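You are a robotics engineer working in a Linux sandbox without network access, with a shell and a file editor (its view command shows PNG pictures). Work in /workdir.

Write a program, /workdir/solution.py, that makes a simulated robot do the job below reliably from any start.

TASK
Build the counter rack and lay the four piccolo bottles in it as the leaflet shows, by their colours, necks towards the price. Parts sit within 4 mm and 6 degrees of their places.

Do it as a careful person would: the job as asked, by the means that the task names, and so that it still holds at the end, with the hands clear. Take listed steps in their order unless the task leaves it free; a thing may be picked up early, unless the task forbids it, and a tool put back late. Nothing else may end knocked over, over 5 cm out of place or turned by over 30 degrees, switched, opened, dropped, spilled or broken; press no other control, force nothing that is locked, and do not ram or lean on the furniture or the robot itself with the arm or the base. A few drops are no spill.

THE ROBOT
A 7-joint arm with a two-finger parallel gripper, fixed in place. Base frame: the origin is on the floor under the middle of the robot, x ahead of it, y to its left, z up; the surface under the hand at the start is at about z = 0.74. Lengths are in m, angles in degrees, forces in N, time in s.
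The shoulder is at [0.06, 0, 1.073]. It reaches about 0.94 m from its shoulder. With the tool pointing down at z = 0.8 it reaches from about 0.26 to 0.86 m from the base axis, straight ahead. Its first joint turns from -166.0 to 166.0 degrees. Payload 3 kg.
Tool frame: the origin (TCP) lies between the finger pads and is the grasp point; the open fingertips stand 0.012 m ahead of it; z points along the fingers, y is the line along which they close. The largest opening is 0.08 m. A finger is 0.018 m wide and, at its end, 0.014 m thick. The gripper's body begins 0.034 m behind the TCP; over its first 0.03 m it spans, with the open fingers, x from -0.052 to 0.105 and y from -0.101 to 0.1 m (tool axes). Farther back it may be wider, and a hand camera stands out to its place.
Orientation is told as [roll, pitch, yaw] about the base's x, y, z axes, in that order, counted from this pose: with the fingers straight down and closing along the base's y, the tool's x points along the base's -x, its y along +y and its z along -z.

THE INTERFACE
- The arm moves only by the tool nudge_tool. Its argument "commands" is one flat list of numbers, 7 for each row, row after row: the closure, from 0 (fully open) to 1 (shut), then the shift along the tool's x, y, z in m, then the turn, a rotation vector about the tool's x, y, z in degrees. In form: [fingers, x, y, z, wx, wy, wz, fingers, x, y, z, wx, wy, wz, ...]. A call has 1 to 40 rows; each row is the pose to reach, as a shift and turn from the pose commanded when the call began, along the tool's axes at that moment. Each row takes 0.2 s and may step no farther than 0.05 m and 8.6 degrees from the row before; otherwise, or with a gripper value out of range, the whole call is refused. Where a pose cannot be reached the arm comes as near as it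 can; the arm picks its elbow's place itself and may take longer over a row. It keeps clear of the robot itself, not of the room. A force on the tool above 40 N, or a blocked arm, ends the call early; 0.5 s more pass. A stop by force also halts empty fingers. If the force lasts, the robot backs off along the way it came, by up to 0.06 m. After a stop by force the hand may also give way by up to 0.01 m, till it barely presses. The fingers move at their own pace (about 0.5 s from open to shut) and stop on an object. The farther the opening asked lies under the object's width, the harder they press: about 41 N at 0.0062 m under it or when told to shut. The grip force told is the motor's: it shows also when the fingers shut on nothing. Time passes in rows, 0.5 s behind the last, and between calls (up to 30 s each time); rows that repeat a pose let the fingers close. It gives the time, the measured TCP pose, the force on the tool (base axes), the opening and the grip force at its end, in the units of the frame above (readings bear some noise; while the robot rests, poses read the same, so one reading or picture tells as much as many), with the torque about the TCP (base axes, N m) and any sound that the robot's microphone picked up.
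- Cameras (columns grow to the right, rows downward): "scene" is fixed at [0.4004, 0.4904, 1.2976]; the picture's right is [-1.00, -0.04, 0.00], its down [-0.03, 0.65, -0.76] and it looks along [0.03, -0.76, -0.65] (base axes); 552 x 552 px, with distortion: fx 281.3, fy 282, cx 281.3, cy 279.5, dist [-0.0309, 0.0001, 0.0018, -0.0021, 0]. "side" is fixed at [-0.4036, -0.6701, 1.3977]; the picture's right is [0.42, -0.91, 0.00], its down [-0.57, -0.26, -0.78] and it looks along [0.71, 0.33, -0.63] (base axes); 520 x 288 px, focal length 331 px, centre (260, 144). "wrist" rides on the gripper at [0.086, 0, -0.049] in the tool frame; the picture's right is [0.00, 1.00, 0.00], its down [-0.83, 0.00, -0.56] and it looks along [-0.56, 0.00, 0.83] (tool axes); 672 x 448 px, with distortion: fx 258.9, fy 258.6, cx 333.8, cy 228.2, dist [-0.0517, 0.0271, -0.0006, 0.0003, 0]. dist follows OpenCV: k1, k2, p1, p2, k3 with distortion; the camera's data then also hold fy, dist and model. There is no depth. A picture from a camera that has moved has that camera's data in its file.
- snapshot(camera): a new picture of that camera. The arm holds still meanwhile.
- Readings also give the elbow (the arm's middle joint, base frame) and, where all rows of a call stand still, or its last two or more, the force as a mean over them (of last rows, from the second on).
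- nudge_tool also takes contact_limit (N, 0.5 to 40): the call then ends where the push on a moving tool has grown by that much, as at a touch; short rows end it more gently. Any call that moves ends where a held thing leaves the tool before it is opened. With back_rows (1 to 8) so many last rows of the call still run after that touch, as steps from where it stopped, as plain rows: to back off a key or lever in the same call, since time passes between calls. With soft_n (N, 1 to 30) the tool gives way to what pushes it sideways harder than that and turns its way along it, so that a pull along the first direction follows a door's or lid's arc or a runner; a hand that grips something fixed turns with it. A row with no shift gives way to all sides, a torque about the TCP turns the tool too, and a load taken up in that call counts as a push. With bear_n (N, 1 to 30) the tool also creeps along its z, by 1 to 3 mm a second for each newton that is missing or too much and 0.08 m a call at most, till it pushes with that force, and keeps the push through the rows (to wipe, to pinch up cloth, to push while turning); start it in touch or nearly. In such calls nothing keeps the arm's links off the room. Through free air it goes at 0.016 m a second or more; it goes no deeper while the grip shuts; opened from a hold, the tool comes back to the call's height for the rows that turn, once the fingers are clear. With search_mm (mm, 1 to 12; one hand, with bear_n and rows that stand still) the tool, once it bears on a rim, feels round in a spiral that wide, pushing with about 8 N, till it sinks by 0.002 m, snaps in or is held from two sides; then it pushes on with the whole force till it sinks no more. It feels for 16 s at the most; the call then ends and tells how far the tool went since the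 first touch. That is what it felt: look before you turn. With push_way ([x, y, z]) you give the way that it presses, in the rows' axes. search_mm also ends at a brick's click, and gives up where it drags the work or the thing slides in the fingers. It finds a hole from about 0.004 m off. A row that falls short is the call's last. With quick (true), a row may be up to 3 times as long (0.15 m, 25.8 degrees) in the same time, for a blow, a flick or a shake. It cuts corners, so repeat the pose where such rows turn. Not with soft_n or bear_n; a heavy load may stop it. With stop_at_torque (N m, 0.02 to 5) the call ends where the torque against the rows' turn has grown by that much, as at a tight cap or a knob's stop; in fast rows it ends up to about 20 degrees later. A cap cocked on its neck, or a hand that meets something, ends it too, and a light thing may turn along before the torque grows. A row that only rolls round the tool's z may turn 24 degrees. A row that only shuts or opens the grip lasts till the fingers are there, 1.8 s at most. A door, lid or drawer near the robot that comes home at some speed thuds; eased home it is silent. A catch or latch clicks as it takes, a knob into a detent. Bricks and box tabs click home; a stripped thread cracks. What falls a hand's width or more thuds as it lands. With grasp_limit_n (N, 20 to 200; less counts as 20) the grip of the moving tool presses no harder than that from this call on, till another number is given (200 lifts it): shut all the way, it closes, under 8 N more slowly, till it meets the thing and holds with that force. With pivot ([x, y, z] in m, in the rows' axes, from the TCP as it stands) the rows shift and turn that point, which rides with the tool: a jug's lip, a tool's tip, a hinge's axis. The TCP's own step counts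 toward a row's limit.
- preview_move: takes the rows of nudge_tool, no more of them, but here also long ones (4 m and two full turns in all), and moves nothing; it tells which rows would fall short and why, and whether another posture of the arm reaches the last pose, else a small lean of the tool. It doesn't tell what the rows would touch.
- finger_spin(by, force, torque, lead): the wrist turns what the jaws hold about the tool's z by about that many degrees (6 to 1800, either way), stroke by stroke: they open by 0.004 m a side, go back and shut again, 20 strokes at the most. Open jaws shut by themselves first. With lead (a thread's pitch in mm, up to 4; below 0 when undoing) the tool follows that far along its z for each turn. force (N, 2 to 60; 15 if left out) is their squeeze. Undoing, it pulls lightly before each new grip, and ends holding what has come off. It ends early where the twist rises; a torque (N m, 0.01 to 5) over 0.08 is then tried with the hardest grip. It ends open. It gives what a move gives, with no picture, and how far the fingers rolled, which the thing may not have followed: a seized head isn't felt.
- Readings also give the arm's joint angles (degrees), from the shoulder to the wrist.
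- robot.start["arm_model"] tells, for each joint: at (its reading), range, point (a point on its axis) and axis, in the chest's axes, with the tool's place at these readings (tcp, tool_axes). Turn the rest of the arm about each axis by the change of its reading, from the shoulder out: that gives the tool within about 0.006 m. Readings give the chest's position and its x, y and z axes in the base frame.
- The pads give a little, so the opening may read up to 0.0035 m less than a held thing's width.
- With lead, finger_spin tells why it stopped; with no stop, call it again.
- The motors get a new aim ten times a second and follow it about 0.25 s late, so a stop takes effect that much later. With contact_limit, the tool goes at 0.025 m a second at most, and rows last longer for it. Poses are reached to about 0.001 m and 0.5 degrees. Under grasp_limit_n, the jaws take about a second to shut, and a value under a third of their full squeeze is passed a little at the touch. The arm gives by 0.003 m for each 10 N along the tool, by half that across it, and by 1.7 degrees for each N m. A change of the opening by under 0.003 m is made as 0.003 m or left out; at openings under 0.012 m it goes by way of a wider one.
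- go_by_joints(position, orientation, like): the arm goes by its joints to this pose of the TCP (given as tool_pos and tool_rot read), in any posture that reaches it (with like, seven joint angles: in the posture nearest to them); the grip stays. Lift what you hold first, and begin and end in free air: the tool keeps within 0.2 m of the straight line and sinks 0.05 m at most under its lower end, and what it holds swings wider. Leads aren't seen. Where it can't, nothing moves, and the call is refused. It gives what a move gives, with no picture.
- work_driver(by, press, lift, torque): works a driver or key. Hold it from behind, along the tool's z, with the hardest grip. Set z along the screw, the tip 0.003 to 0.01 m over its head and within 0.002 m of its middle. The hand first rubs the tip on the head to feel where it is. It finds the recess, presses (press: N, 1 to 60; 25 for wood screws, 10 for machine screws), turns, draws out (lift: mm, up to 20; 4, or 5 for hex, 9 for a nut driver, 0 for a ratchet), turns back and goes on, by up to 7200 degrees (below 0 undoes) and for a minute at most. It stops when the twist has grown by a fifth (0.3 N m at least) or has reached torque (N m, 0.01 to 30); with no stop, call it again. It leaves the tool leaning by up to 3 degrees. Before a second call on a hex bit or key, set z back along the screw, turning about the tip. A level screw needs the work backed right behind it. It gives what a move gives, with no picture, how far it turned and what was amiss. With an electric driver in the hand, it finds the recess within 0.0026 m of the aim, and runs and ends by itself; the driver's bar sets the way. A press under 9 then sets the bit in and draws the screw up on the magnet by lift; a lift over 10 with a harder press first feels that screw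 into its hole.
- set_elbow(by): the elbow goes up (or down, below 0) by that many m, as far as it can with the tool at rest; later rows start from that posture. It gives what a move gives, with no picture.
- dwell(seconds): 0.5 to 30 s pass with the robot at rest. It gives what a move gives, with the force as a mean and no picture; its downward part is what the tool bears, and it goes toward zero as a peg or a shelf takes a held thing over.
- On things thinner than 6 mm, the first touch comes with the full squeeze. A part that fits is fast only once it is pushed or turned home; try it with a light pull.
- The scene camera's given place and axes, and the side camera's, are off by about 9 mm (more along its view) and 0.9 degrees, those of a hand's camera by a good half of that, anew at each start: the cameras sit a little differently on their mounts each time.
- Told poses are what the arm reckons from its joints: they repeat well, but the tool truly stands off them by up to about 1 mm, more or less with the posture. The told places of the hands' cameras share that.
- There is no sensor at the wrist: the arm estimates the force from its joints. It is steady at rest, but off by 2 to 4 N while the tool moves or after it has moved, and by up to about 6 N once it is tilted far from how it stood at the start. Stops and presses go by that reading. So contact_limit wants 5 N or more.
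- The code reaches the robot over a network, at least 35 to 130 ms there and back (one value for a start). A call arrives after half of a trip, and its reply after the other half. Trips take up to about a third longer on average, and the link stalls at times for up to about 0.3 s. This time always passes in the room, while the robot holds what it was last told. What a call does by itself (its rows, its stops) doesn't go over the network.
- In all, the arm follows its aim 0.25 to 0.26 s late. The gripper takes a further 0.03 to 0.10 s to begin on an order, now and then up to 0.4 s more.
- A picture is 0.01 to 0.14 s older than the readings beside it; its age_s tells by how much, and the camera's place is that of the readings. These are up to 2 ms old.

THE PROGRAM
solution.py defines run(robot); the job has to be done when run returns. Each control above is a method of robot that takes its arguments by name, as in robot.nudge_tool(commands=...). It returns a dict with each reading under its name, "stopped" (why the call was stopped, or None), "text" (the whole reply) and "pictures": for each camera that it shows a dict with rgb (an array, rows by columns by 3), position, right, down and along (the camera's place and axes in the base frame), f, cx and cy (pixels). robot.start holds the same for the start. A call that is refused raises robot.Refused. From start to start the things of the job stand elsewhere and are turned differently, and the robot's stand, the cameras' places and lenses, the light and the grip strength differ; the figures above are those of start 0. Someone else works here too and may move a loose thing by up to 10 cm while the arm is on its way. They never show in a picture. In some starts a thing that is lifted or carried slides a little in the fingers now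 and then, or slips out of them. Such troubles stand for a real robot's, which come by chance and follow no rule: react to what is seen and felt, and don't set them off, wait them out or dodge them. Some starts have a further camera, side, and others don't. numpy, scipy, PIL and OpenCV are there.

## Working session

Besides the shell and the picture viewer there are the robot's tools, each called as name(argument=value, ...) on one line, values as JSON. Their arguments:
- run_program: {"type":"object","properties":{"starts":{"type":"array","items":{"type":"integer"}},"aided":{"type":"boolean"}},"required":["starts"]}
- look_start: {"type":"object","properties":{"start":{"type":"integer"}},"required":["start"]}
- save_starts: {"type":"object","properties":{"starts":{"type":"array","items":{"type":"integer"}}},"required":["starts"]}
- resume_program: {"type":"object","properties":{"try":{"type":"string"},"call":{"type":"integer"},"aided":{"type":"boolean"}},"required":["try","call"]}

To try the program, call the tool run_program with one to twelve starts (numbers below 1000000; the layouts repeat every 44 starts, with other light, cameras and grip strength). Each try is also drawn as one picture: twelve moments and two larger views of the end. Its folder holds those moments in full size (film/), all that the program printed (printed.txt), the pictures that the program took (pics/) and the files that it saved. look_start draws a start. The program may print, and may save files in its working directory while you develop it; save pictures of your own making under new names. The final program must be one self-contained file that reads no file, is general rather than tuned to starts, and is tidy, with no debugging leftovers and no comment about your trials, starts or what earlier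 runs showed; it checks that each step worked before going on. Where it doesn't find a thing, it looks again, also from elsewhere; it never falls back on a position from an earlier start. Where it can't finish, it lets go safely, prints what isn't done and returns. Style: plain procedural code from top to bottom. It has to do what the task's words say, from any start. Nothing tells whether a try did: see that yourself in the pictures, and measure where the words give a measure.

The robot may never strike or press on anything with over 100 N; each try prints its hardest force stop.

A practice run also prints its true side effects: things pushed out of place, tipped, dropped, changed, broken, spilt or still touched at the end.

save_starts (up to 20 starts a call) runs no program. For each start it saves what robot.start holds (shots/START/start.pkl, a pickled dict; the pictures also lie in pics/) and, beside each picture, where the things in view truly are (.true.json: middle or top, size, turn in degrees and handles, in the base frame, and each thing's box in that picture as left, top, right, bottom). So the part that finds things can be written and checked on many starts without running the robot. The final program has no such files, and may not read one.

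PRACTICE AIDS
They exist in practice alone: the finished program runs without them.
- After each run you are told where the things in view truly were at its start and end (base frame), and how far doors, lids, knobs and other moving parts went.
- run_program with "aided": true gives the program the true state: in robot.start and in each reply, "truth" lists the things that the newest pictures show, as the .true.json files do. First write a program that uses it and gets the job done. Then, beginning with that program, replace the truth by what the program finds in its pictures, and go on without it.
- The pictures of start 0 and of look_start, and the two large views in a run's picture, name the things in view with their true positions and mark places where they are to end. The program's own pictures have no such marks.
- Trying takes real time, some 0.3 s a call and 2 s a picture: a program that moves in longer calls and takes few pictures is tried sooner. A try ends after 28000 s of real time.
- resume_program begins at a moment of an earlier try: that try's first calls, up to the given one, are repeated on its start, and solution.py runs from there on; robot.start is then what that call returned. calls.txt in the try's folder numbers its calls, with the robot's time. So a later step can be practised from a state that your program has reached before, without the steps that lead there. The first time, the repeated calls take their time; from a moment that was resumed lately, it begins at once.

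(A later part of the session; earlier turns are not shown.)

```bash
cd /workdir; cat src/e_plan.py src/f_work.py
```

```text
# ---------------------------------------------------------------- choosing a grasp

WIDTH = {"bottle": 0.052, "post": 0.02, "rail": 0.018}
# How much wider than the part the fingers open: as a rule, and where room is short.
SLACK = {"bottle": (0.009, 0.005), "post": (0.016, 0.008), "rail": (0.018, 0.009)}


def squared(part):
    """A part's pose; a round one is turned about its axis till its x is level."""
    if family(part.kind) == "rail":
        return part.pose
    axis, pose = part.pose[:3, 2], part.pose.copy()
    across = unit(np.cross(UP if abs(axis[2]) < 0.98 else level(azimuth(pose[:3, 3])), axis))
    pose[:3, :2] = np.c_[across, np.cross(axis, across)]
    return pose


def grip_on_round(along, spin, side, lean):
    """The hand across a round part: how far along its axis and round it, which way round, and leaning how much."""
    return make_pose(UP * along, yaw=spin) @ make_pose(roll=90) @ make_pose(yaw=side) @ make_pose(pitch=lean)


def grips(part):
    """The ways to hold a part for seating it, as (cost, pose of the hand in the part's frame, width between the pads)."""
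    width = WIDTH[family(part.kind)]
    if family(part.kind) == "rail":
        height = 0.017 if part.kind == "low rail" else 0.023
        return [(abs(along) * 40, tool_pose((along, 0, height), side, lean), width)
                for along, side, lean in product((0, -0.01, 0.01, -0.066, 0.066), (0, 180), (0, -15, 15))]
    if part.kind == "post":
        leans = (-90, -80, -70, -55, -45, -40, -32, -24, 24, 32, 40, 45, 55, 70, 80, 90)
        heights = (0.017, 0.009, 0.025, 0.03) if part.stray else (0.017,)
        return [(abs(height - 0.017) * 200, grip_on_round(-height * np.sign(lean * side), spin, side, lean), width)
                for height, spin, side, lean in product(heights, range(0, 360, 15), (-90, 90), leans)]
    ways = product((-0.02, -0.035, -0.008, -0.05), range(-24, 25, 8), (-90, 90), (0, -8, 8), (0, 0.006))
    return [(abs(along + 0.02) * 100 + shallow * 600, backed(grip_on_round(along, spin, side, lean), shallow), width)
            for along, spin, side, lean, shallow in ways]


def pinches():
    """Grips that need little room beside a lying post: across one end, or down on both pins and shut on its shoulders."""
    across = [(1, grip_on_round(along, spin, side, 0), 0.02 if abs(along) < 0.03 else 0.01)
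              for along, spin, side in product((-0.041, -0.024, 0.024, 0.041), (0, -15, 15), (-90, 90))]
    return across + [(abs(aside) * 200, grip_on_round(0, spin, side, 0) @ make_pose((aside, 0, -0.0145)), 0.06)
                     for aside, spin, side in product((0, -0.004, 0.004), range(-48, 49, 12), (0, 180))]


def likenesses(kind):
    """The turns that leave a part as it is, as (cost, turn); a bottle's label is best kept up."""
    if family(kind) == "rail":
        return [(0, make_pose(yaw=turn)) for turn in (0, 180)]
    if kind == "post":
        return [(0, make_pose(roll=flip, yaw=spin)) for flip in (0, 180) for spin in range(0, 360, 15)]
    return [(abs(spin) / 4, make_pose(yaw=spin)) for spin in range(-24, 25, 8)]


def effort(hand, opening, points, floor, brush=0.001):
    """How awkward a pose of the hand is; infinite where it is out of reach or more than brushes the points."""
    place, lean = hand[:3, 3], angle_between(hand[:3, 2], -UP)
    outwards = -hand[:3, 2] @ level(azimuth(place))
    if lean > 70 or outwards > 0.45 or stretch(hand) > 0.713 or apply(hand, hand_corners(opening))[:, 2].min() < floor:
        return np.inf
    room = clearance(hand, opening, points)
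    twist = wrap(tool_angles(hand)[2] - azimuth(place) - 47) + 47
    cost = lean / 10 + abs(twist - 10) / 90 + max(abs(twist - 47) - 155, 0) / 10
    cost += max(stretch(hand) - 0.695, 0) * 150 + max(0.22 - stretch(backed(hand, 0.075)), 0) * 300
    return cost + max(0.008 - room, 0) * 400 + max(-room, 0) * 3000 if room > -brush else np.inf


def cheapest_first(options):
    return sorted((option for option in options if option.cost < np.inf), key=lambda option: option.cost)


def points_near(place, but=None):
    points = np.r_[points_of([thing for thing in [state.rack] + state.loose if thing is not but]), state.holders]
    return points[np.linalg.norm(points - place, axis=1) < 0.22][::3]


def seatings(number, in_hand, points=None):
    """The ways to seat a held part, cheapest first, as (cost, the part's pose in the plinth's frame)."""
    kind, slot = STEPS[number]
    points = points_near((state.rack.pose @ slot)[:3, 3]) if points is None else points
    opening, options = WIDTH[family(kind)] + SLACK[family(kind)][0], []
    for cost, turn in likenesses(kind):
        hand = state.rack.pose @ slot @ turn @ np.linalg.inv(in_hand)
        options.append((cost + effort(hand, opening, points, TABLE + 0.03), slot @ turn))
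    return sorted((option for option in options if option[0] < np.inf), key=lambda option: option[0])


def overhang(hand, part):
    """How far the hand reaches beyond a stray part behind the rack, where the leaflet may stand, leaning back."""
    frame = make_pose(state.rack.pose[:3, 3], yaw=heading(state.rack.pose[:3, 3]))
    out, aside, up = apply(np.linalg.inv(frame) @ hand, hand_corners(0.03)).T
    free = max(apply(np.linalg.inv(frame), part.pose[:3, 3])[0] + 0.015, 0.15)
    return np.max((out - 0.36 * up - free) * (abs(aside) < 0.35), initial=0) * part.stray


def grasps(part, ways, brush):
    """Those of the grips that can take a part where it lies, cheapest first.

    Every grasp that failed there makes the next one ask for more room and prefer another way.
    """
    pose, points = squared(part), points_near(part.pose[:3, 3], part)
    floor = min(points_of([part])[:, 2].min(), TABLE + 0.016) + 0.002
    failed = [hand for hand in state.failed if np.linalg.norm(hand[:3, 3] - pose[:3, 3]) < 0.045]
    options = []
    for cost, grip, width in ways:
        hand = pose @ grip
        rise = max(floor + 0.0005 - apply(hand, hand_corners(0.03))[:, 2].min(), 0)
        if hand[2, 2] < -0.5 and rise < 0.008:
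            hand = shifted(hand, UP * rise)
            cost += 300 * overhang(hand, part) + sum(1 + 3 * np.allclose(hand, other, atol=0.02) for other in failed)
            for rank, slack in enumerate(SLACK[family(part.kind)]):
                total = cost + rank + effort(hand, width + slack, points, floor, brush - 0.0015 * len(failed))
                options.append(SimpleNamespace(cost=total, part=part, in_hand=np.linalg.inv(hand) @ pose,
                                               width=width, opening=width + slack))
    return cheapest_first(options)


def urgency(part):
    """Strays come first, above all those by the rack, which every further part would hem in."""
    return part.stray * (40 if np.linalg.norm(part.pose[:3, 3] - state.rack.pose[:3, 3]) < 0.22 else 5)


def plans(parts, numbers, brush):
    """The ways to bring one of the parts to one of the places, cheapest first."""
    found = []
    for rank, number in enumerate(numbers):
        seated = SimpleNamespace(kind=STEPS[number][0], pose=state.rack.pose @ STEPS[number][1])
        for part in parts:
            if any(overlaps(seated, other, 0.02) for other in state.loose if other is not part):
                continue
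            points, known = points_near(seated.pose[:3, 3], part), {}
            carrying = 2 * rank - urgency(part) + 10 * np.linalg.norm(part.pose[:3, 3] - seated.pose[:3, 3])
            for plan in grasps(part, grips(part), brush)[:160]:
                key = tuple(np.round(plan.in_hand[:3, 2:], 2).flat)
                if key not in known:
                    known[key] = seatings(number, plan.in_hand, points)
                if known[key]:
                    plan.cost += carrying + known[key][0][0]
                    plan.number = number
                    found.append(plan)
    return cheapest_first(found)


def parkings(post, brush):
    """The ways to lay a fallen post in a notch of a loose rail, where it cannot roll and has room, cheapest first."""
    rails = [part for part in state.loose if family(part.kind) == "rail" and part.pose[2, 2] > 0.98]
    ways, options = grasps(post, pinches(), brush)[:30], []
    for rail, along in product(rails if ways else [], (-0.04, 0.04)):
        notch = make_pose((along, 0, 0.022 if rail.kind == "low rail" else 0.036))
        seats = [notch @ make_pose(roll=90, yaw=turn) @ make_pose(yaw=spin)
                 for turn, spin in product((0, 180), (0, -12, 12, -25, 25))]
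        parked = SimpleNamespace(kind="post", pose=rail.pose @ seats[0], stray=True)
        if agrees("post", post.pose, parked.pose, 0.01, 15):
            return []
        onward, points = grasps(parked, grips(parked), 0.001), points_near(parked.pose[:3, 3], post)
        for way, seat in product(ways if onward else [], seats):
            hand = rail.pose @ seat @ np.linalg.inv(way.in_hand)
            cost = way.cost + effort(hand, way.opening, points, TABLE + 0.01) + onward[0].cost + 19 - urgency(post)
            options.append(SimpleNamespace(**{**vars(way), "cost": cost}, number=None, rail=rail, seat=seat))
    return cheapest_first(options)


def drags(bottle):
    """The ways to draw a hemmed-in bottle by its neck to where there is more room, best first."""
    pose, points, own = squared(bottle), points_near(bottle.pose[:3, 3], bottle), points_of([bottle])[::8]
    others, floor, options = KDTree(np.r_[points, [UP * 2]]), own[:, 2].min() + 0.002, []
    body, from_rack = MODELS[bottle.kind].points[::8, 2] < 0, pose[:3, 3] - state.rack.pose[:3, 3]
    for aside, ahead in product((0, -0.03, 0.03, -0.055, 0.055), (0, 0.04, 0.09, 0.13, -0.04)):
        shift = (pose[:3, 0] * aside + pose[:3, 2] * ahead) * [1, 1, 0]
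        gaps = np.array([others.query(own + shift * share + 0.006 * UP)[0] for share in np.linspace(0, 1, 7)])
        gain = min(gaps[-1, body].min(), 0.025) - gaps[0, body].min()
        outwards = np.linalg.norm(from_rack + shift) - np.linalg.norm(from_rack)
        if gain < 0.004 or gaps.min() < min(gaps[0].min() - 0.001, 0.004):
            continue
        for along, spin, side in product((0.052, 0.066), (0, -16, 16), (-90, 90)):
            hand = pose @ grip_on_round(along, spin, side, 0)
            cost = effort(hand, 0.035, points, floor) + effort(shifted(hand, shift), 0.035, points, floor)
            cost += 20 * np.linalg.norm(shift) + 40 * max(outwards, 0) - 500 * gain
            options.append(SimpleNamespace(cost=cost, part=bottle, shift=shift, in_hand=np.linalg.inv(hand) @ pose))
    return cheapest_first(options)


def tipped(pose, pivot, way, angle):
    """A pose tipped about a point, towards a level direction."""
    return shifted(stepped(np.eye(4), np.r_[0, 0, 0, np.cross(UP, way) * angle]) @ shifted(pose, -pivot), pivot)


def tippings(rail, pose):
    """The ways to pinch a rail that lies in a pose slantwise, draw it back and tip it towards its base, cheapest first."""
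    own, points = apply(pose, MODELS[rail.kind].points), points_near(pose[:3, 3], rail)
    section, floor = own[abs(MODELS[rail.kind].points[:, 0]) < 0.012], own[:, 2].min()
    across, others, options = unit(np.cross(UP, pose[:3, 0])), KDTree(np.r_[points, [UP * 2]]), []
    for way, side, slant, turn, back in product((across, -across), (-90, 90), (20, 12), (53, 48, 43, 38), (0, 0.02, 0.04)):
        if way @ pose[:3, 2] > 0.3 or back and others.query(own - way * back)[0].min() < 0.008:
            continue
        width = np.ptp(section @ way)
        pivot = (pose[:3, 3] + way * np.max((section - pose[:3, 3]) @ way)) * [1, 1, 0] + UP * floor
        tip = pivot - way * width + UP * (section[:, 2].max() - floor - 0.0155)
        hand = tipped(tool_pose(tip + 0.53 * width * way + 0.012 * UP, heading(way) + side), tip, way, -slant)
        end = shifted(tipped(hand, pivot, way, turn), -way * back)
        cost = sum(effort(stage, width + 0.005, points, floor - 0.002) for stage in (hand, end))
        cost += 100 * back - turn - slant / 4
        options.append(SimpleNamespace(cost=cost, part=rail, way=way, turn=turn, back=back, width=width,
                                       pivot=apply(np.linalg.inv(hand), pivot), in_hand=np.linalg.inv(hand) @ pose))
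    return cheapest_first(options)


def removals(rail):
    """The ways to carry a rail on its side back to where the rails were laid out, to be tipped there, cheapest first."""
    height, up = 0.026 if rail.kind == "low rail" else 0.038, np.sign(rail.pose[2, 1])
    ways = grasps(rail, [(0, make_pose(UP * height / 2, 90 * up) @ make_pose(pitch=lean, yaw=side), height)
                         for side, lean in product((0, 180), (0, -15, 15))], 0.001)
    options = []
    for home, turn, aside in product(state.homes if ways else [], (0, 180), (0, -0.02, 0.02)):
        pose = home @ make_pose(yaw=turn) @ make_pose((0, aside + up * height / 2, 0.013), 90 * up)
        onward, points = tippings(rail, pose), points_near(pose[:3, 3], rail)
        if onward and not any(overlaps(SimpleNamespace(kind=rail.kind, pose=pose), other, 0)
                              for other in state.loose if other is not rail):
            for way in ways:
                cost = way.cost + effort(pose @ np.linalg.inv(way.in_hand), way.opening, points, TABLE) + onward[0].cost
                options.append(SimpleNamespace(**{**vars(way), "cost": cost}, home=pose))
    return cheapest_first(options)


# ---------------------------------------------------------------- taking and seating parts

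def holding():
    if state.held and state.reading["grip_width"] < 0.005:
        state.held = None
    return state.held is not None


def measure_hold(view):
    """Updates where the held part sits in the hand, and tells whether the picture bears that out."""
    kind, pose = state.held.kind, view.hand @ state.held.pose
    doubt = (0.003, 0.0015, 0.003, 0.7, 2.5, 0.7)
    sagged = [shifted(pose, -UP * sag) for sag in np.arange(0, 0.035 if kind == "post" else 0.01, 0.006)]
    found = best_fit([view], kind, sagged, doubt, axes=view.hand)
    if merit(found) < -0.2:
        swung = [stepped(view.hand, (along, 0, sag, 0, turn, 0)) @ state.held.pose
                 for along in (0, -0.012, 0.012) for sag in (0, 0.012) for turn in (0, -10, 10, -20, 20, -32, 32)]
        found = max(found, best_fit([view], kind, swung, doubt, axes=view.hand), key=merit)
    if merit(found) > -0.28:
        state.held.pose = np.linalg.inv(view.hand) @ found.pose
    return merit(found) > -0.28


def approach(plan):
    """Brings the hand before a part, following it by eye; returns the grasp, or None if the part is not there."""
    part = plan.part
    for _ in range(4):
        before = backed(squared(part) @ np.linalg.inv(plan.in_hand), 0.075)
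        if is_at(before, 0.03, 15):
            arrived = move(before, contact_limit=14)
        else:
            arrived = travel(before, lowest=1.05, contact_limit=14) if state.setbacks or merit(part) < 0 else travel(before)
        if not arrived:
            state.failed.append(backed(before, -0.075))
            return None
        view = look()
        found = locate(view, part)
        twin = {"low rail": "tall rail", "tall rail": "low rail"}.get(part.kind)
        mistaken = twin and fit([view], twin, found.pose, FINE, screens_for(part)).support > found.support
        if mistaken or shows_other_colour(view, found) or merit(found) < -0.12 - 0.1 * part.stray:
            state.refuted.append(part)
            forget(part)
            return None
        settled = agrees(part.kind, part.pose, found.pose, 0.008, 4)
        if merit(found) > -0.12:
            part.pose = found.pose
        if settled:
            return squared(part) @ np.linalg.inv(plan.in_hand)
    return None


def pick(plan):
    """Takes a part and lifts it clear; tells whether it is in the hand."""
    part, grasp = plan.part, approach(plan)
    if grasp is None:
        return False
    set_fingers(plan.opening)
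    if move(backed(grasp, 0.04), exact=True, contact_limit=14) or not state.reading["stopped"]:
        move(grasp, stride=0.005, contact_limit=12)
    there = is_at(grasp, 0.009, 2.5)
    if there:
        found = best_fit([look()], part.kind, [part.pose], FINE, screens_for(part))
        there = (part.stray or merit(found) > -0.28) and agrees(part.kind, part.pose, found.pose, 0.006, 6)
    if not there or abs(set_fingers(0) - plan.width) > 0.004:
        state.failed.append(grasp)
        let_go(plan.opening)
        return False
    forget(part)
    state.held = SimpleNamespace(kind=part.kind, pose=np.linalg.inv(state.hand) @ squared(part), home=squared(part),
                                 release=plan.width + SLACK[family(part.kind)][0])
    move(shifted(state.hand, UP * 0.035), stride=0.01)
    if holding():
        measure_hold(look())
    return holding()


def let_go(opening):
    set_fingers(opening)
    state.held = None
    move(backed(state.hand, 0.075), stride=0.02)
    set_fingers(OPEN)


def line_up(number):
    """Brings the held part just over its place; returns the pose of the hand that will seat it, or None."""
    kind, slot = STEPS[number]
    underside = apply(state.rack.pose @ slot, MODELS[kind].points)[:, 2].min()
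    high = max(points_of([state.rack])[:, 2].max() - underside, 0.03) + 0.015
    rack, options, gap = state.rack.pose, seatings(number, state.held.pose), high
    for _ in range(10):
        if not options:
            return None
        above = shifted(rack @ options[0][1] @ np.linalg.inv(state.held.pose), UP * gap)
        arrived = travel(above) if gap == high else move(above, exact=True, stride=0.02)
        if not holding():
            return None
        if not arrived:
            options = options[1:] + options[:1]
            continue
        view = look()
        measure_hold(view)
        rack = locate_rack(view)
        if rack is None:
            if not find_rack_again() or not holding():
                return None
            rack, options, gap = state.rack.pose, seatings(number, state.held.pose), high
            continue
        seat = rack @ options[0][1] @ np.linalg.inv(state.held.pose)
        if gap < high and is_at(shifted(seat, UP * gap), 0.003, 1.5):
            move(shifted(seat, UP * 0.017), exact=True)
            return seat
        gap = 0.022 if is_at(shifted(seat, UP * gap), 0.012, 6) else gap
    return None


def lower_into(seat):
    """Lowers the held part; if it catches, pushes lightly, then feels for the holes.  Tells whether it went down."""
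    move(shifted(seat, -UP * 0.002), stride=0.003, contact_limit=10)
    for search in {}, {"search_mm": 3}:
        if holding() and state.hand[2, 3] - seat[2, 3] > 0.004 and family(state.held.kind) != "bottle":
            way = [float(value) for value in -state.hand[2, :3]]
            note(state.robot.nudge_tool(commands=rows_for([state.hand] * 10), bear_n=12, push_way=way, **search))
    return state.hand[2, 3] - seat[2, 3] < 0.004


def put_back():
    """Sets the held part down at its home, as a rule where it was taken from, or else on the spot."""
    home, opening = state.held.home @ np.linalg.inv(state.held.pose), state.held.release
    if travel(shifted(home, UP * 0.03), exact=True) and holding():
        lower_into(home)
    let_go(opening)


def park(plan):
    """Lays the held post in a notch of a loose rail, if that is still where it was."""
    if travel(shifted(plan.rail.pose @ plan.seat @ np.linalg.inv(state.held.pose), UP * 0.04)) and holding():
        found = locate(look(), plan.rail)
        if merit(found) > -0.15:
            plan.rail.pose = found.pose
            state.held.home = plan.part.pose = found.pose @ plan.seat
    if holding():
        put_back()
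        state.loose.append(plan.part)


def place(number):
    """Seats the held part, and tells whether it then sits as it should."""
    for _ in range(4):
        seat = line_up(number)
        if seat is None:
            break
        if lower_into(seat) and holding():
            let_go(state.held.release)
            return check_place(number, [look()])
        if not holding():
            break
        move(shifted(state.hand, UP * 0.03), stride=0.01)
    if holding():
        put_back()
    return False


def draw_clear(bottles):
    """Draws one of the bottles by its neck away from what it lies against; tells whether there was a way to try."""
    plan = min((option for bottle in bottles for option in drags(bottle)), key=lambda option: option.cost, default=None)
    grasp = approach(plan) if plan else None
    if grasp is None:
        return plan is not None
    set_fingers(0.035)
    if move(grasp, stride=0.005, contact_limit=12) and abs(set_fingers(0) - 0.026) < 0.004:
        raised = shifted(state.hand, 0.008 * UP)
        move(raised, stride=0.004)
        move(shifted(raised, plan.shift), stride=0.005, contact_limit=12)
        plan.part.pose = shifted(plan.part.pose, state.hand[:3, 3] - raised[:3, 3])
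        move(shifted(state.hand, -0.008 * UP), stride=0.002, contact_limit=8)
    let_go(0.035)
    return True


def roll_over(rail):
    """Tips a fallen rail about its edge, and tells whether there was a way to try.

    When it is half way over, the grip eases and the rear finger carries it on to its next side.
    """
    plan = next(iter(tippings(rail, rail.pose)), None)
    grasp = approach(plan) if plan else None
    if grasp is None:
        return plan is not None
    set_fingers(plan.width + 0.014)
    move(backed(grasp, 0.03), exact=True, contact_limit=14)
    move(grasp, stride=0.004, contact_limit=10)
    if is_at(grasp, 0.004, 2) and abs(set_fingers(0) - plan.width) < 0.007:
        arc = [shifted(tipped(state.hand, apply(state.hand, plan.pivot), plan.way, plan.turn * share),
                       0.001 * UP - plan.way * plan.back * share) for share in np.linspace(0, 1, 12)]
        note(state.robot.nudge_tool(commands=rows_for(arc), contact_limit=15))
        state.opening = state.reading["grip_width"] + 0.006
        push = [shifted(state.hand, (plan.way + 0.2 * UP) * distance) for distance in np.linspace(0.003, 0.024, 8)]
        note(state.robot.nudge_tool(commands=rows_for(push)))
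    else:
        set_fingers(plan.width + 0.014)
    move(shifted(state.hand, UP * 0.06), stride=0.01)
    forget(rail)
    return True


def carry_clear(rail):
    """Carries a fallen rail to where there is room to tip it, and tells whether there was a way to try."""
    plan = next(iter(removals(rail)), None)
    if plan and pick(plan):
        state.held.home = rail.pose = plan.home
        put_back()
        state.loose.append(rail)
    return plan is not None


def find_everything():
    """Finds the plinth and the loose parts, and tells whether the work can begin."""
    bearings = sorted((45, 0, -45), key=lambda bearing: abs(bearing - azimuth(state.hand[:3, 3]))) + [-22, 22, 70, -70]
    if not any(find_rack(bearings) and calibrate_on_rack() for _ in range(3)):
        return False
    survey()
    state.homes = [part.pose for part in state.loose if family(part.kind) == "rail"]
    posts = [part for part in state.loose if part.kind == "post"]
    state.holders = np.concatenate([state.holders] + [HOLDER + [*post.pose[:2, 3], TABLE] for post in posts])
    return True


def rearrange(parts):
    """Tries to bring a part that cannot be taken into a better position; tells whether there was a way to try."""
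    fallen = [part for part in parts if family(part.kind) == "rail" and part.pose[2, 2] < 0.8]
    bottles = [part for part in parts if family(part.kind) == "bottle"]
    return any(map(roll_over, fallen)) or any(map(carry_clear, fallen)) or draw_clear(bottles)


def best_plan(parts, numbers, brush):
    options = plans(parts, numbers, brush)
    options += [option for part in parts if part.kind == "post" for option in parkings(part, brush)]
    return min(options, key=lambda option: option.cost, default=None)


def build():
    """Works through the steps; after a setback it takes stock again and goes on from what it sees."""
    while state.setbacks < 32 and (next_steps() or inspect_rack() and next_steps()):
        numbers = next_steps()
        parts = [part for part in state.loose if part.kind == STEPS[numbers[0]][0]]
        plan = best_plan(parts, numbers, 0.001)
        if not plan and not rearrange(parts):
            plan = best_plan(parts, numbers, 0.005)
        if plan and pick(plan):
            if plan.number is None:
                park(plan)
            elif place(plan.number):
                continue
        state.setbacks += 1 if plan else 4
        spot = state.hand[:3, 3]
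        rise_to(0.95)
        set_fingers(OPEN)
        if np.linalg.norm((spot - state.rack.pose[:3, 3])[:2]) < 0.22 or not plan:
            inspect_rack()
        if next_steps():
            survey(spot, aside=(0, 8, -8)[state.setbacks % 3])


def run(robot):
    state.robot = robot
    state.opening = OPEN                # the opening that the fingers are told to keep
    state.mount = np.zeros(6)           # how far the hand camera is off its told place
    state.rack = None                   # the plinth with all that sits on it
    state.placed = {}                   # kind and pose on the plinth, by the number of the step
    state.held = None                   # the part in the hand, with its pose there
    state.loose = []                    # the parts that are still to be fitted
    state.holders = np.zeros((0, 3))    # points on the holders that the posts come in
    state.homes = []                    # where the rails were laid out
    state.refuted = []                  # sightings that a closer look did not bear out
    state.failed = []                   # grasps that did not work
    state.setbacks = 0
    note(robot.start)
    state.lens = np.linalg.inv(state.hand) @ told_pose(robot.start["pictures"]["wrist"])
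    update_rack_model()

    try:
        rise_to(1.08)
        if find_everything():
            build()
        else:
            print("The plinth was not found.")
    except robot.Refused as refusal:
        print("A move was refused:", refusal)
        if holding():
            put_back()
    rise_to(1.05)
    for number, (kind, _) in enumerate(STEPS):
        if number not in state.placed:
            print(f"Not done: step {number + 1}, a {kind}.")
```

```bash
cd /workdir; cat src/a_models.py src/b_vision.py src/b_vz_hunt.py
```

```text
"""Builds the counter rack and lays the four piccolo bottles in it, as the leaflet shows.

Every part has a small solid model.  The hand camera is calibrated on the plinth, and the models are fitted to the
edges in its pictures: before each grasp, while a part is held, and after it is let go.
Lengths are in m and angles in degrees; a pose is a 4 x 4 matrix in the base frame.
"""
from itertools import islice, product
from types import SimpleNamespace

import cv2
import numpy as np
from scipy.optimize import least_squares
from scipy.spatial import KDTree
from scipy.spatial.transform import Rotation

TABLE = 0.74
UP = np.array([0.0, 0.0, 1.0])
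FINGERS_DOWN = np.diag([-1.0, 1.0, -1.0, 1.0])

# What is known of the robot and the table; run() sets it up.
state = SimpleNamespace()


# ---------------------------------------------------------------- poses

def make_pose(position=(0, 0, 0), roll=0.0, pitch=0.0, yaw=0.0):
    pose = np.eye(4)
    pose[:3, :3] = Rotation.from_euler("xyz", [roll, pitch, yaw], degrees=True).as_matrix()
    pose[:3, 3] = position
    return pose


def shifted(pose, shift):
    return make_pose(shift) @ pose


def stepped(pose, step):
    """The pose after a small shift and turn (rotation vector) along its own axes."""
    change = make_pose(step[:3])
    change[:3, :3] = Rotation.from_rotvec(step[3:], degrees=True).as_matrix()
    return pose @ change


def step_between(start, end):
    change = np.linalg.inv(start) @ end
    return np.r_[change[:3, 3], Rotation.from_matrix(change[:3, :3]).as_rotvec(degrees=True)]


def apply(pose, points):
    return np.asarray(points) @ pose[:3, :3].T + pose[:3, 3]


def unit(vectors):
    return vectors / np.maximum(np.linalg.norm(vectors, axis=-1, keepdims=True), 1e-12)


def heading(vector):
    return np.degrees(np.arctan2(vector[1], vector[0]))


def level(angle):
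    return np.array([np.cos(np.radians(angle)), np.sin(np.radians(angle)), 0.0 * angle])


def wrap(angle):
    return (angle + 180) % 360 - 180


def angle_between(a, b):
    return np.degrees(np.arccos(np.clip(unit(a) @ unit(b), -1, 1)))


# ---------------------------------------------------------------- models of the parts (drawn in mm)

def loft(loops, marked=(), blank=()):
    """The solid through a row of polygons: its faces, and points on its edges with the normals on either side.

    Loops in `marked` are borders between colours; the bands after the loops in `blank` show no clear outline.
    """
    loops = np.array(loops, float) / 1000
    ahead = np.roll(loops, -1, 1)
    faces = np.stack([loops[:-1], ahead[:-1], ahead[1:], loops[1:]], 2)
    normals = unit(np.cross(faces[:, :, 2] - faces[:, :, 0], faces[:, :, 3] - faces[:, :, 1]))
    edges = []
    for i, k in np.ndindex(normals.shape[:2]):
        sides = [(loops[i, k], loops[i + 1, k], normals[i, k - 1], False, i not in blank)]
        if i > 0:
            sides.append((loops[i, k], ahead[i, k], normals[i - 1, k], i in marked, True))
        for a, b, other, border, clear in sides:
            length = np.linalg.norm(b - a)
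            count = max(1, round(length / 0.003))
            crease = border or other @ normals[i, k] < 0.85
            for j in range(count if length > 1e-5 else 0):
                edges.append(np.r_[a + (b - a) * (j + 0.5) / count, (b - a) / count, normals[i, k], other, crease, clear])
    return faces.reshape(-1, 4, 3), np.array(edges)


def turned(profile, at=(0, 0, 0), **marks):
    """A solid of revolution about z, from (height, radius) pairs."""
    angles = np.arange(28) * 2 * np.pi / 28
    return loft([np.c_[r * np.cos(angles), r * np.sin(angles), np.full(28, z)] + at for z, r in profile], **marks)


def bar(profile, width, at=(0, 0, 0)):
    """A solid along x that stands on z = 0, from (x, height) pairs."""
    profile = [(profile[0][0], 0), *profile, (profile[-1][0], 0)]
    half = width / 2
    return loft([np.add([(x, -half, 0), (x, half, 0), (x, half, z), (x, -half, z)], at) for x, z in profile])


def cradle(profile, at=(0, 0, 0)):
    """A rail with two notches and an eye at each end."""
    eye = [(0, 10), (0, 13), (22, 13), (22, 7.5), (19.8, 5.3), (2.2, 5.3), (0, 7.5), (0, 10)]
    body = bar([(-x, z) for x, z in profile[::-1]] + profile, 18, at)
    return [body] + [turned(eye, np.add(at, (x, 0, 0))) for x in (-100, 100)]


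def moved(solid, pose):
    faces, edges = solid
    vectors = edges[:, 3:12] @ np.kron(np.eye(3), pose[:3, :3].T)
    return apply(pose, faces), np.c_[apply(pose, edges[:, :3]), vectors, edges[:, 12:]]


def model(*solids, colour=None, probes=()):
    """A part made of solids, which shows its colour at the probe points."""
    faces, edges = (np.concatenate(part) for part in zip(*solids))
    return SimpleNamespace(solid=(faces, edges), faces=faces, points=edges[:, :3], spans=edges[:, 3:6],
                           left=edges[:, 6:9], right=edges[:, 9:12], crease=edges[:, 12] > 0, clear=edges[:, 13] > 0,
                           colour=colour, probes=np.array(probes) / 1000)


DARK, GREEN, PINK = 8, 9, 10  # the colour layers of feature_maps
LOW_RAIL = [(12, 26), (34.5, 12), (45.5, 12), (68, 26), (72, 26), (81, 21), (91, 21)]
TALL_RAIL = [(23.5, 38), (35, 26), (45, 26), (56.5, 38), (60.5, 38), (80, 21), (91, 21)]
BOTTLE = turned([(-98, 0), (-98, 23), (-95, 26), (-77, 26), (-20, 26), (-3, 26), (10, 23.5), (26, 17.5), (39, 13),
                 (78, 13), (80, 14.5), (94, 14.5), (98, 11.5), (98, 0)], marked=[7], blank=[3])
BOTTLE_PROBES = [(0, 0, z) for z in (-94, -90, -86, -10, 5, 20, 45, 70, 86, 92)]
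POST = turned([(-43, 0), (-43, 3.2), (-40.5, 4.8), (-30, 4.8), (-30, 8.5), (-28.5, 10), (28.5, 10), (30, 8.5), (30, 4.8),
               (40.5, 4.8), (43, 3.2), (43, 0)])
PLINTH = [bar([(-122, 16), (122, 16)], 154), *cradle(LOW_RAIL, (0, 57, 16)), *cradle(TALL_RAIL, (0, -57, 16))]
MODELS = {
    "rack": model(*PLINTH),
    "post": model(POST, colour=DARK, probes=[(0, 0, z) for z in (-24, -12, 0, 12, 24)]),
    "low rail": model(*cradle(LOW_RAIL)),
    "tall rail": model(*cradle(TALL_RAIL)),
    "green bottle": model(BOTTLE, colour=GREEN, probes=BOTTLE_PROBES),
    "pink bottle": model(BOTTLE, colour=PINK, probes=BOTTLE_PROBES),
}
HOLDER = turned([(12, 14), (28, 14), (28, 6)])[1][:, :3]
FINGER = model(loft([[(-x, y0, z), (x, y0, z), (x, y1, z), (-x, y1, z)] for z, x, y0, y1 in
                     [(-50, 0, 10, 38), (-50, 13, 10, 38), (-30, 13, 10, 36),
                      (-10, 11, -1, 17), (13, 10, -1, 14), (13, 0, -1, 14)]]))


# ---------------------------------------------------------------- pictures

# Small shifts and turns, in units of a pose's spread, over which a fit searches.
SCATTER = np.r_[np.zeros((1, 6)), np.random.default_rng(0).normal(size=(1500, 6))]


def told_pose(picture):
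    pose = make_pose(picture["position"])
    pose[:3, :3] = Rotation.from_matrix(np.array([picture["right"], picture["down"], picture["along"]]).T).as_matrix()
    return pose


def make_view(picture, hand, opening):
    """A picture of the hand camera, with the pose of the hand and the outline of its fingers."""
    rgb = np.asarray(picture["rgb"], np.float32)
    light = cv2.GaussianBlur((rgb * np.float32(225 / max(np.percentile(rgb[..., 0], 92), 90))) ** 2, (0, 0), 0.6) + 700
    finger = FINGER.faces + [0, opening / 2, 0]
    return SimpleNamespace(told=hand @ state.lens, hand=hand, light=light, maps=None,
                           fingers=apply(hand, np.concatenate([finger, finger * [-1, -1, 1]])),
                           focal=np.array([picture["f"], picture.get("fy", picture["f"])]),
                           centre=np.array([picture["cx"], picture["cy"]]),
                           dist=np.array(picture.get("dist", np.zeros(5)), float))


def camera(view):
    return stepped(view.told, state.mount)


def project(view, points, pose=None):
    local = apply(np.linalg.inv(camera(view) if pose is None else pose), points)
    x, y = (np.clip(local[..., i] / np.maximum(local[..., 2], 1e-4), -2, 2) for i in (0, 1))
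    k1, k2, p1, p2, k3 = view.dist
    r2 = x * x + y * y
    scale = 1 + r2 * (k1 + r2 * (k2 + r2 * k3))
    bent = [x * scale + 2 * p1 * x * y + p2 * (r2 + 2 * x * x), y * scale + 2 * p2 * x * y + p1 * (r2 + 2 * y * y)]
    return np.stack(bent, -1) * view.focal + view.centre


def on_plane(view, pixels, height):
    """Where the lines of sight through the pixels meet a level plane."""
    flat = cv2.undistortPoints(((pixels - view.centre) / view.focal).reshape(-1, 1, 2), np.eye(3), view.dist)[:, 0]
    pose = camera(view)
    rays = np.c_[flat, np.ones(len(flat))] @ pose[:3, :3].T
    return pose[:3, 3] + rays * ((height - pose[2, 3]) / np.minimum(rays[:, 2], -1e-3))[:, None]


def in_picture(view, pixels):
    rows, columns = view.light.shape[:2]
    return np.all((pixels > 4) & (pixels < [columns - 5, rows - 16]), -1)


def sample(image, pixels):
    flat = pixels.reshape(-1, 2).astype(np.float32)
    padded = np.resize(flat, (len(flat) // 1024 + 1, 1024, 2))
    values = cv2.remap(image, padded, None, cv2.INTER_LINEAR, borderMode=cv2.BORDER_REPLICATE)
    return values.reshape(-1, *image.shape[2:])[:len(flat)].reshape(pixels.shape[:-1] + image.shape[2:])


def hidden(eye, points, faces):
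    """Which of the points lie behind one of the faces."""
    corners = faces - eye
    normals = np.cross(corners[:, 2] - corners[:, 0], corners[:, 3] - corners[:, 1])
    offsets = np.sum(normals * corners[:, 0], 1)
    corners, normals, offsets = corners[offsets < 0], normals[offsets < 0], offsets[offsets < 0]
    rays = unit(points - eye)
    covered = np.ones((len(points), len(corners)), bool)
    for k in range(4):
        covered &= rays @ np.cross(corners[:, k], corners[:, k - 1]).T >= -1e-12
    ray, face = np.nonzero(covered)
    depth = offsets[face] / np.minimum(np.sum(rays[ray] * normals[face], 1), -1e-15)
    return np.isin(np.arange(len(points)), ray[depth < np.linalg.norm(points - eye, axis=1)[ray] - 0.002])


def faces_of(things):
    return [apply(thing.pose, MODELS[thing.kind].faces) for thing in things]


def facing(shape, eye, chosen=slice(None)):
    """Which edge points of a shape lie on its outline or on a crease, as seen from a point in its own frame."""
    sight = eye - shape.points[chosen]
    left, right = np.sum(shape.left[chosen] * sight, 1) > 0, np.sum(shape.right[chosen] * sight, 1) > 0
    return shape.clear[chosen] & ((left != right) | (left & right & shape.crease[chosen]))


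def outline(view, kind, pose, screens):
    """The edge points of a part that show in the picture, in its own frame, with their image normals and weights."""
    shape = MODELS[kind]
    eye = camera(view)[:3, 3]
    shown = np.flatnonzero(facing(shape, apply(np.linalg.inv(pose), eye)))
    points = apply(pose, shape.points[shown])
    pixels = project(view, points)
    spans = project(view, apply(pose, shape.points[shown] + shape.spans[shown])) - pixels
    keep = in_picture(view, pixels)
    keep[keep] = ~hidden(eye, points[keep], np.concatenate([apply(pose, shape.faces), view.fingers, *screens]))
    weights = np.minimum(np.linalg.norm(spans[keep], axis=1) / 4, 1.5)
    return shape.points[shown[keep]], unit(spans[keep]) @ [[0, 1], [-1, 0]], weights


def edge_strength(view, pixels, normals, offsets):
    """How clear an edge crosses each normal at each offset, from 0 to 1."""
    along = normals @ [[0, 1], [-1, 0]]
    line = pixels[:, None] + offsets[:, None] * normals[:, None]
    strip = np.stack([sample(view.light, line + side * along[:, None]) for side in (-1.0, 0.0, 1.0)])
    middle = strip.mean(0)
    slope = np.gradient(middle, offsets, axis=1)
    across = np.linalg.norm(slope / middle, axis=-1) / 2
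    lengthwise = np.linalg.norm((strip[2] - strip[0]) / middle, axis=-1) / 4
    return np.linalg.norm(slope, axis=-1), across / (across + 0.03 + 1.5 * lengthwise)


def measure_edges(view, kind, frame, within, screens, reach):
    """For a part that lies `within` a frame: its outline, how that moves with the frame, and the edges found near it."""
    points, normals, weights = outline(view, kind, frame @ within, screens)
    pixels = project(view, apply(frame @ within, points))
    motion = [np.sum((project(view, apply(stepped(frame, nudge) @ within, points)) - pixels) * normals, 1) / nudge.sum()
              for nudge in np.diag([1e-4] * 3 + [0.05] * 3)]
    offsets = np.arange(-reach, reach + 0.1, 0.5)
    slope, strength = edge_strength(view, pixels, normals, offsets)
    before, middle, after = slope[:, :-2], slope[:, 1:-1], slope[:, 2:]
    places = offsets[1:-1] + 0.25 * (before - after) / np.minimum(before - 2 * middle + after, -1e-9)
    peaks = np.where((middle > before) & (middle >= after), strength[:, 1:-1], 0)
    return points, pixels, normals, weights, np.array(motion).T, places, peaks


def fit(views, kind, pose, doubt, screens=(), axes=np.eye(4), search=True):
    """Fits a part to the edges near a pose.  `doubt` is that pose's spread along and about the given axes.

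    The result has the better pose, the share of the outline that the pictures bear out, and the matched edges.
    """
    start = frame = shifted(axes, pose[:3, 3] - axes[:3, 3])
    within, doubt = np.linalg.inv(start) @ pose, np.asarray(doubt, float)
    for reach, widths in [(16, (2.0, 1.4)), (8, (1.4, 1.0)), (4, (1.0, 0.7)), (4, (0.7, 0.6))][0 if search else 1:]:
        edges = [measure_edges(view, kind, frame, within, screens, reach) for view in views]
        points, pixels, normals, weights, motion, places, peaks = map(np.concatenate, zip(*edges))
        if weights.sum() < 8:
            return SimpleNamespace(kind=kind, pose=pose, support=0.0, extent=0.0, stray=False)
        taken, step = step_between(start, frame), np.zeros(6)
        if search and reach > 4:
            guesses = SCATTER * doubt * reach / 16
            blur = np.exp(-0.5 * (np.arange(-6, 7) * 0.5 / (reach / 12)) ** 2)
            padded = np.pad(peaks, ((0, 0), (7, 7)))
            spread = np.max([b * padded[:, i:i + peaks.shape[1] + 2] for i, b in enumerate(blur)], 0)
            cells = np.clip(np.rint((guesses @ motion.T + reach) * 2).astype(int), 0, spread.shape[1] - 1)
            scores = spread[np.arange(len(points)), cells] ** 2 @ weights / weights.sum()
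            step = guesses[np.argmax(scores - 0.003 * np.sum(((taken + guesses) / doubt) ** 2, 1))]
        for width in np.repeat(widths, 3):
            misses = places - (motion @ step)[:, None]
            best = np.arange(len(points)), np.argmax(peaks ** 2 * np.exp(-0.5 * (misses / (1.5 * width)) ** 2), 1)
            trust = weights * peaks[best] ** 2 / (1 + (misses[best] / width) ** 2) ** 2
            normal = motion.T * trust @ motion + np.diag(doubt ** -2.0)
            step = step + np.linalg.solve(normal, motion.T @ (trust * misses[best]) - (taken + step) / doubt ** 2)
        frame = stepped(frame, step)
    agreed = np.clip(peaks[best] / 0.55, 0, 1) ** 2 * np.exp(-0.5 * ((places[best] - motion @ step) / 0.8) ** 2)
    ways = weights[:, None] * (normals @ level(np.arange(0, 180, 15))[:2]) ** 4
    support = np.mean([agreed @ weights / weights.sum(), np.min(agreed @ ways / (ways.sum(0) + 1e-9))])
    return SimpleNamespace(kind=kind, pose=frame @ within, support=support, extent=weights.sum(), stray=False,
                           matches=(points, pixels + normals * places[best][:, None], normals, trust))


def best_fit(views, kind, poses, doubt, screens=(), axes=np.eye(4)):
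    fits = [fit(views, kind, poses[0], doubt, screens, axes, search=False)]
    return max(fits + [fit(views, kind, pose, doubt, screens, axes) for pose in poses], key=lambda found: found.support)


def calibrate(views, fits):
    """Finds how the camera sits on its mount from fits of the plinth in several views; returns the plinth's pose."""
    guess = make_pose([*fits[0].pose[:2, 3], TABLE], yaw=heading(fits[0].pose[:, 0]))
    doubt = np.array([0.02, 0.02, 0.001, 0.15, 0.15, 5, 0.008, 0.008, 0.012, 1, 1, 1])

    def misses(scaled):
        values = scaled * doubt
        rows = [scaled]
        for view, found in zip(views, fits):
            points, pixels, normals, trust = found.matches
            seen = project(view, apply(stepped(guess, values[:6]), points), stepped(view.told, values[6:]))
            rows.append(np.sum((seen - pixels) * normals, 1) * np.sqrt(trust / 4))
        return np.concatenate(rows)

    values = least_squares(misses, np.zeros(12)).x * doubt
    state.mount = values[6:]
    return stepped(guess, values[:6])


# ---------------------------------------------------------------- searching a picture for parts

CELL = 0.0025
TILE = 64


def feature_maps(view):
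    """For each pixel: how well an edge fits each of eight directions, then how dark, green and pink it is."""
    tone = np.log(view.light) / 2
    across, down = (cv2.Sobel(tone, cv2.CV_32F, *order, scale=1 / 8) for order in ((1, 0), (0, 1)))
    total = np.sum(across ** 2 + down ** 2, -1) + 1e-9
    strength = np.sqrt(total) / (np.sqrt(total) + 0.05)
    maps = []
    for x, y, _ in map(level, np.arange(8) * 22.5):
        share = np.sum((across * np.float32(x) + down * np.float32(y)) ** 2, -1) / total
        maps.append(cv2.GaussianBlur(cv2.dilate(share ** 5 * strength, np.ones((3, 3))), (0, 0), 1.0))
    maps = list(maps - 0.5 * np.mean(maps, 0))
    red, tint = np.sqrt(view.light[..., 0]), tone @ np.float32([1, -2, 1])
    tint -= np.percentile(tint[red >= np.percentile(red, 75)], 35)
    colours = [(120 - red) / 40, (-0.04 - tint) / 0.12, np.minimum((tint - 0.15) / 0.12, (red - 70) / 40)]
    return np.stack(maps + [cv2.morphologyEx(np.clip(c, 0, 1), cv2.MORPH_CLOSE, np.ones((7, 7))) for c in colours])


def read_maps(view, points):
    if view.maps is None:
        view.maps = feature_maps(view)
    pixels = project(view, points)
    columns, rows = np.moveaxis(np.rint(pixels).astype(int) * in_picture(view, pixels)[..., None], -1, 0)
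    return view.maps[:, rows, columns] * in_picture(view, pixels)


def matches(view, kind, rest, yaws, middle):
    """Slides a part, lying as in `rest`, over a square of the table; returns (score, pose) where it matches best."""
    shape, margin = MODELS[kind], 72
    height = apply(rest, shape.points)[:, 2].mean()
    cells = (np.arange(TILE + 2 * margin) - margin - TILE // 2) * CELL
    ground = np.stack(np.broadcast_arrays(cells[:, None] + middle[0], cells + middle[1], height), -1)
    windows = np.lib.stride_tricks.sliding_window_view(read_maps(view, ground), (TILE, TILE), (1, 2))
    bare = np.flatnonzero(~hidden(rest[:3, 3] + UP, apply(rest, shape.points), apply(rest, shape.faces)))

    def mean_at(channels, pixels):
        offsets = np.rint((on_plane(view, pixels, height)[:, :2] - middle[:2]) / CELL).astype(int) + margin
        return windows[(channels, *np.clip(offsets, 0, 2 * margin).T)].mean(0)

    poses, scores = [make_pose([*middle[:2], 0], yaw=yaw) @ rest for yaw in yaws], []
    for pose in poses:
        shown = bare[facing(shape, apply(np.linalg.inv(pose), view.told[:3, 3]))[bare]]
        pixels, ends = project(view, apply(pose, [shape.points[shown], shape.points[shown] + shape.spans[shown]]))
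        channels = np.rint(heading((ends - pixels).T) / 22.5 + 4).astype(int) % 8
        lengths = np.linalg.norm(ends - pixels, axis=1)
        shares = np.cumsum(lengths / np.sqrt(np.bincount(channels, lengths)[channels] + 1))
        chosen = np.searchsorted(shares, np.linspace(0, shares[-1], 120))
        score = mean_at(channels[chosen], pixels[chosen])
        scores.append(score * mean_at(shape.colour, project(view, apply(pose, shape.probes))) if shape.colour else score)
    best, turn = np.max(scores, 0), np.argmax(scores, 0)
    peaks = np.argwhere((best == cv2.dilate(best, np.ones((15, 15)))) & (best > 0.1))
    return [(best[i, j], shifted(poses[turn[i, j]], (cells[i + margin], cells[j + margin], 0))) for i, j in peaks]


def candidates(view, kind, rest, yaws):
    """The likeliest places of a part in a picture taken from above."""
    focus = on_plane(view, view.centre[None] - [0, 40], TABLE)[0]
    tiles = [focus + (np.array([i, j, 0]) - 1.5) * TILE * CELL for i, j in np.ndindex(4, 4)]
    return sorted((match for middle in tiles for match in matches(view, kind, rest, yaws, middle)), key=lambda m: -m[0])
```

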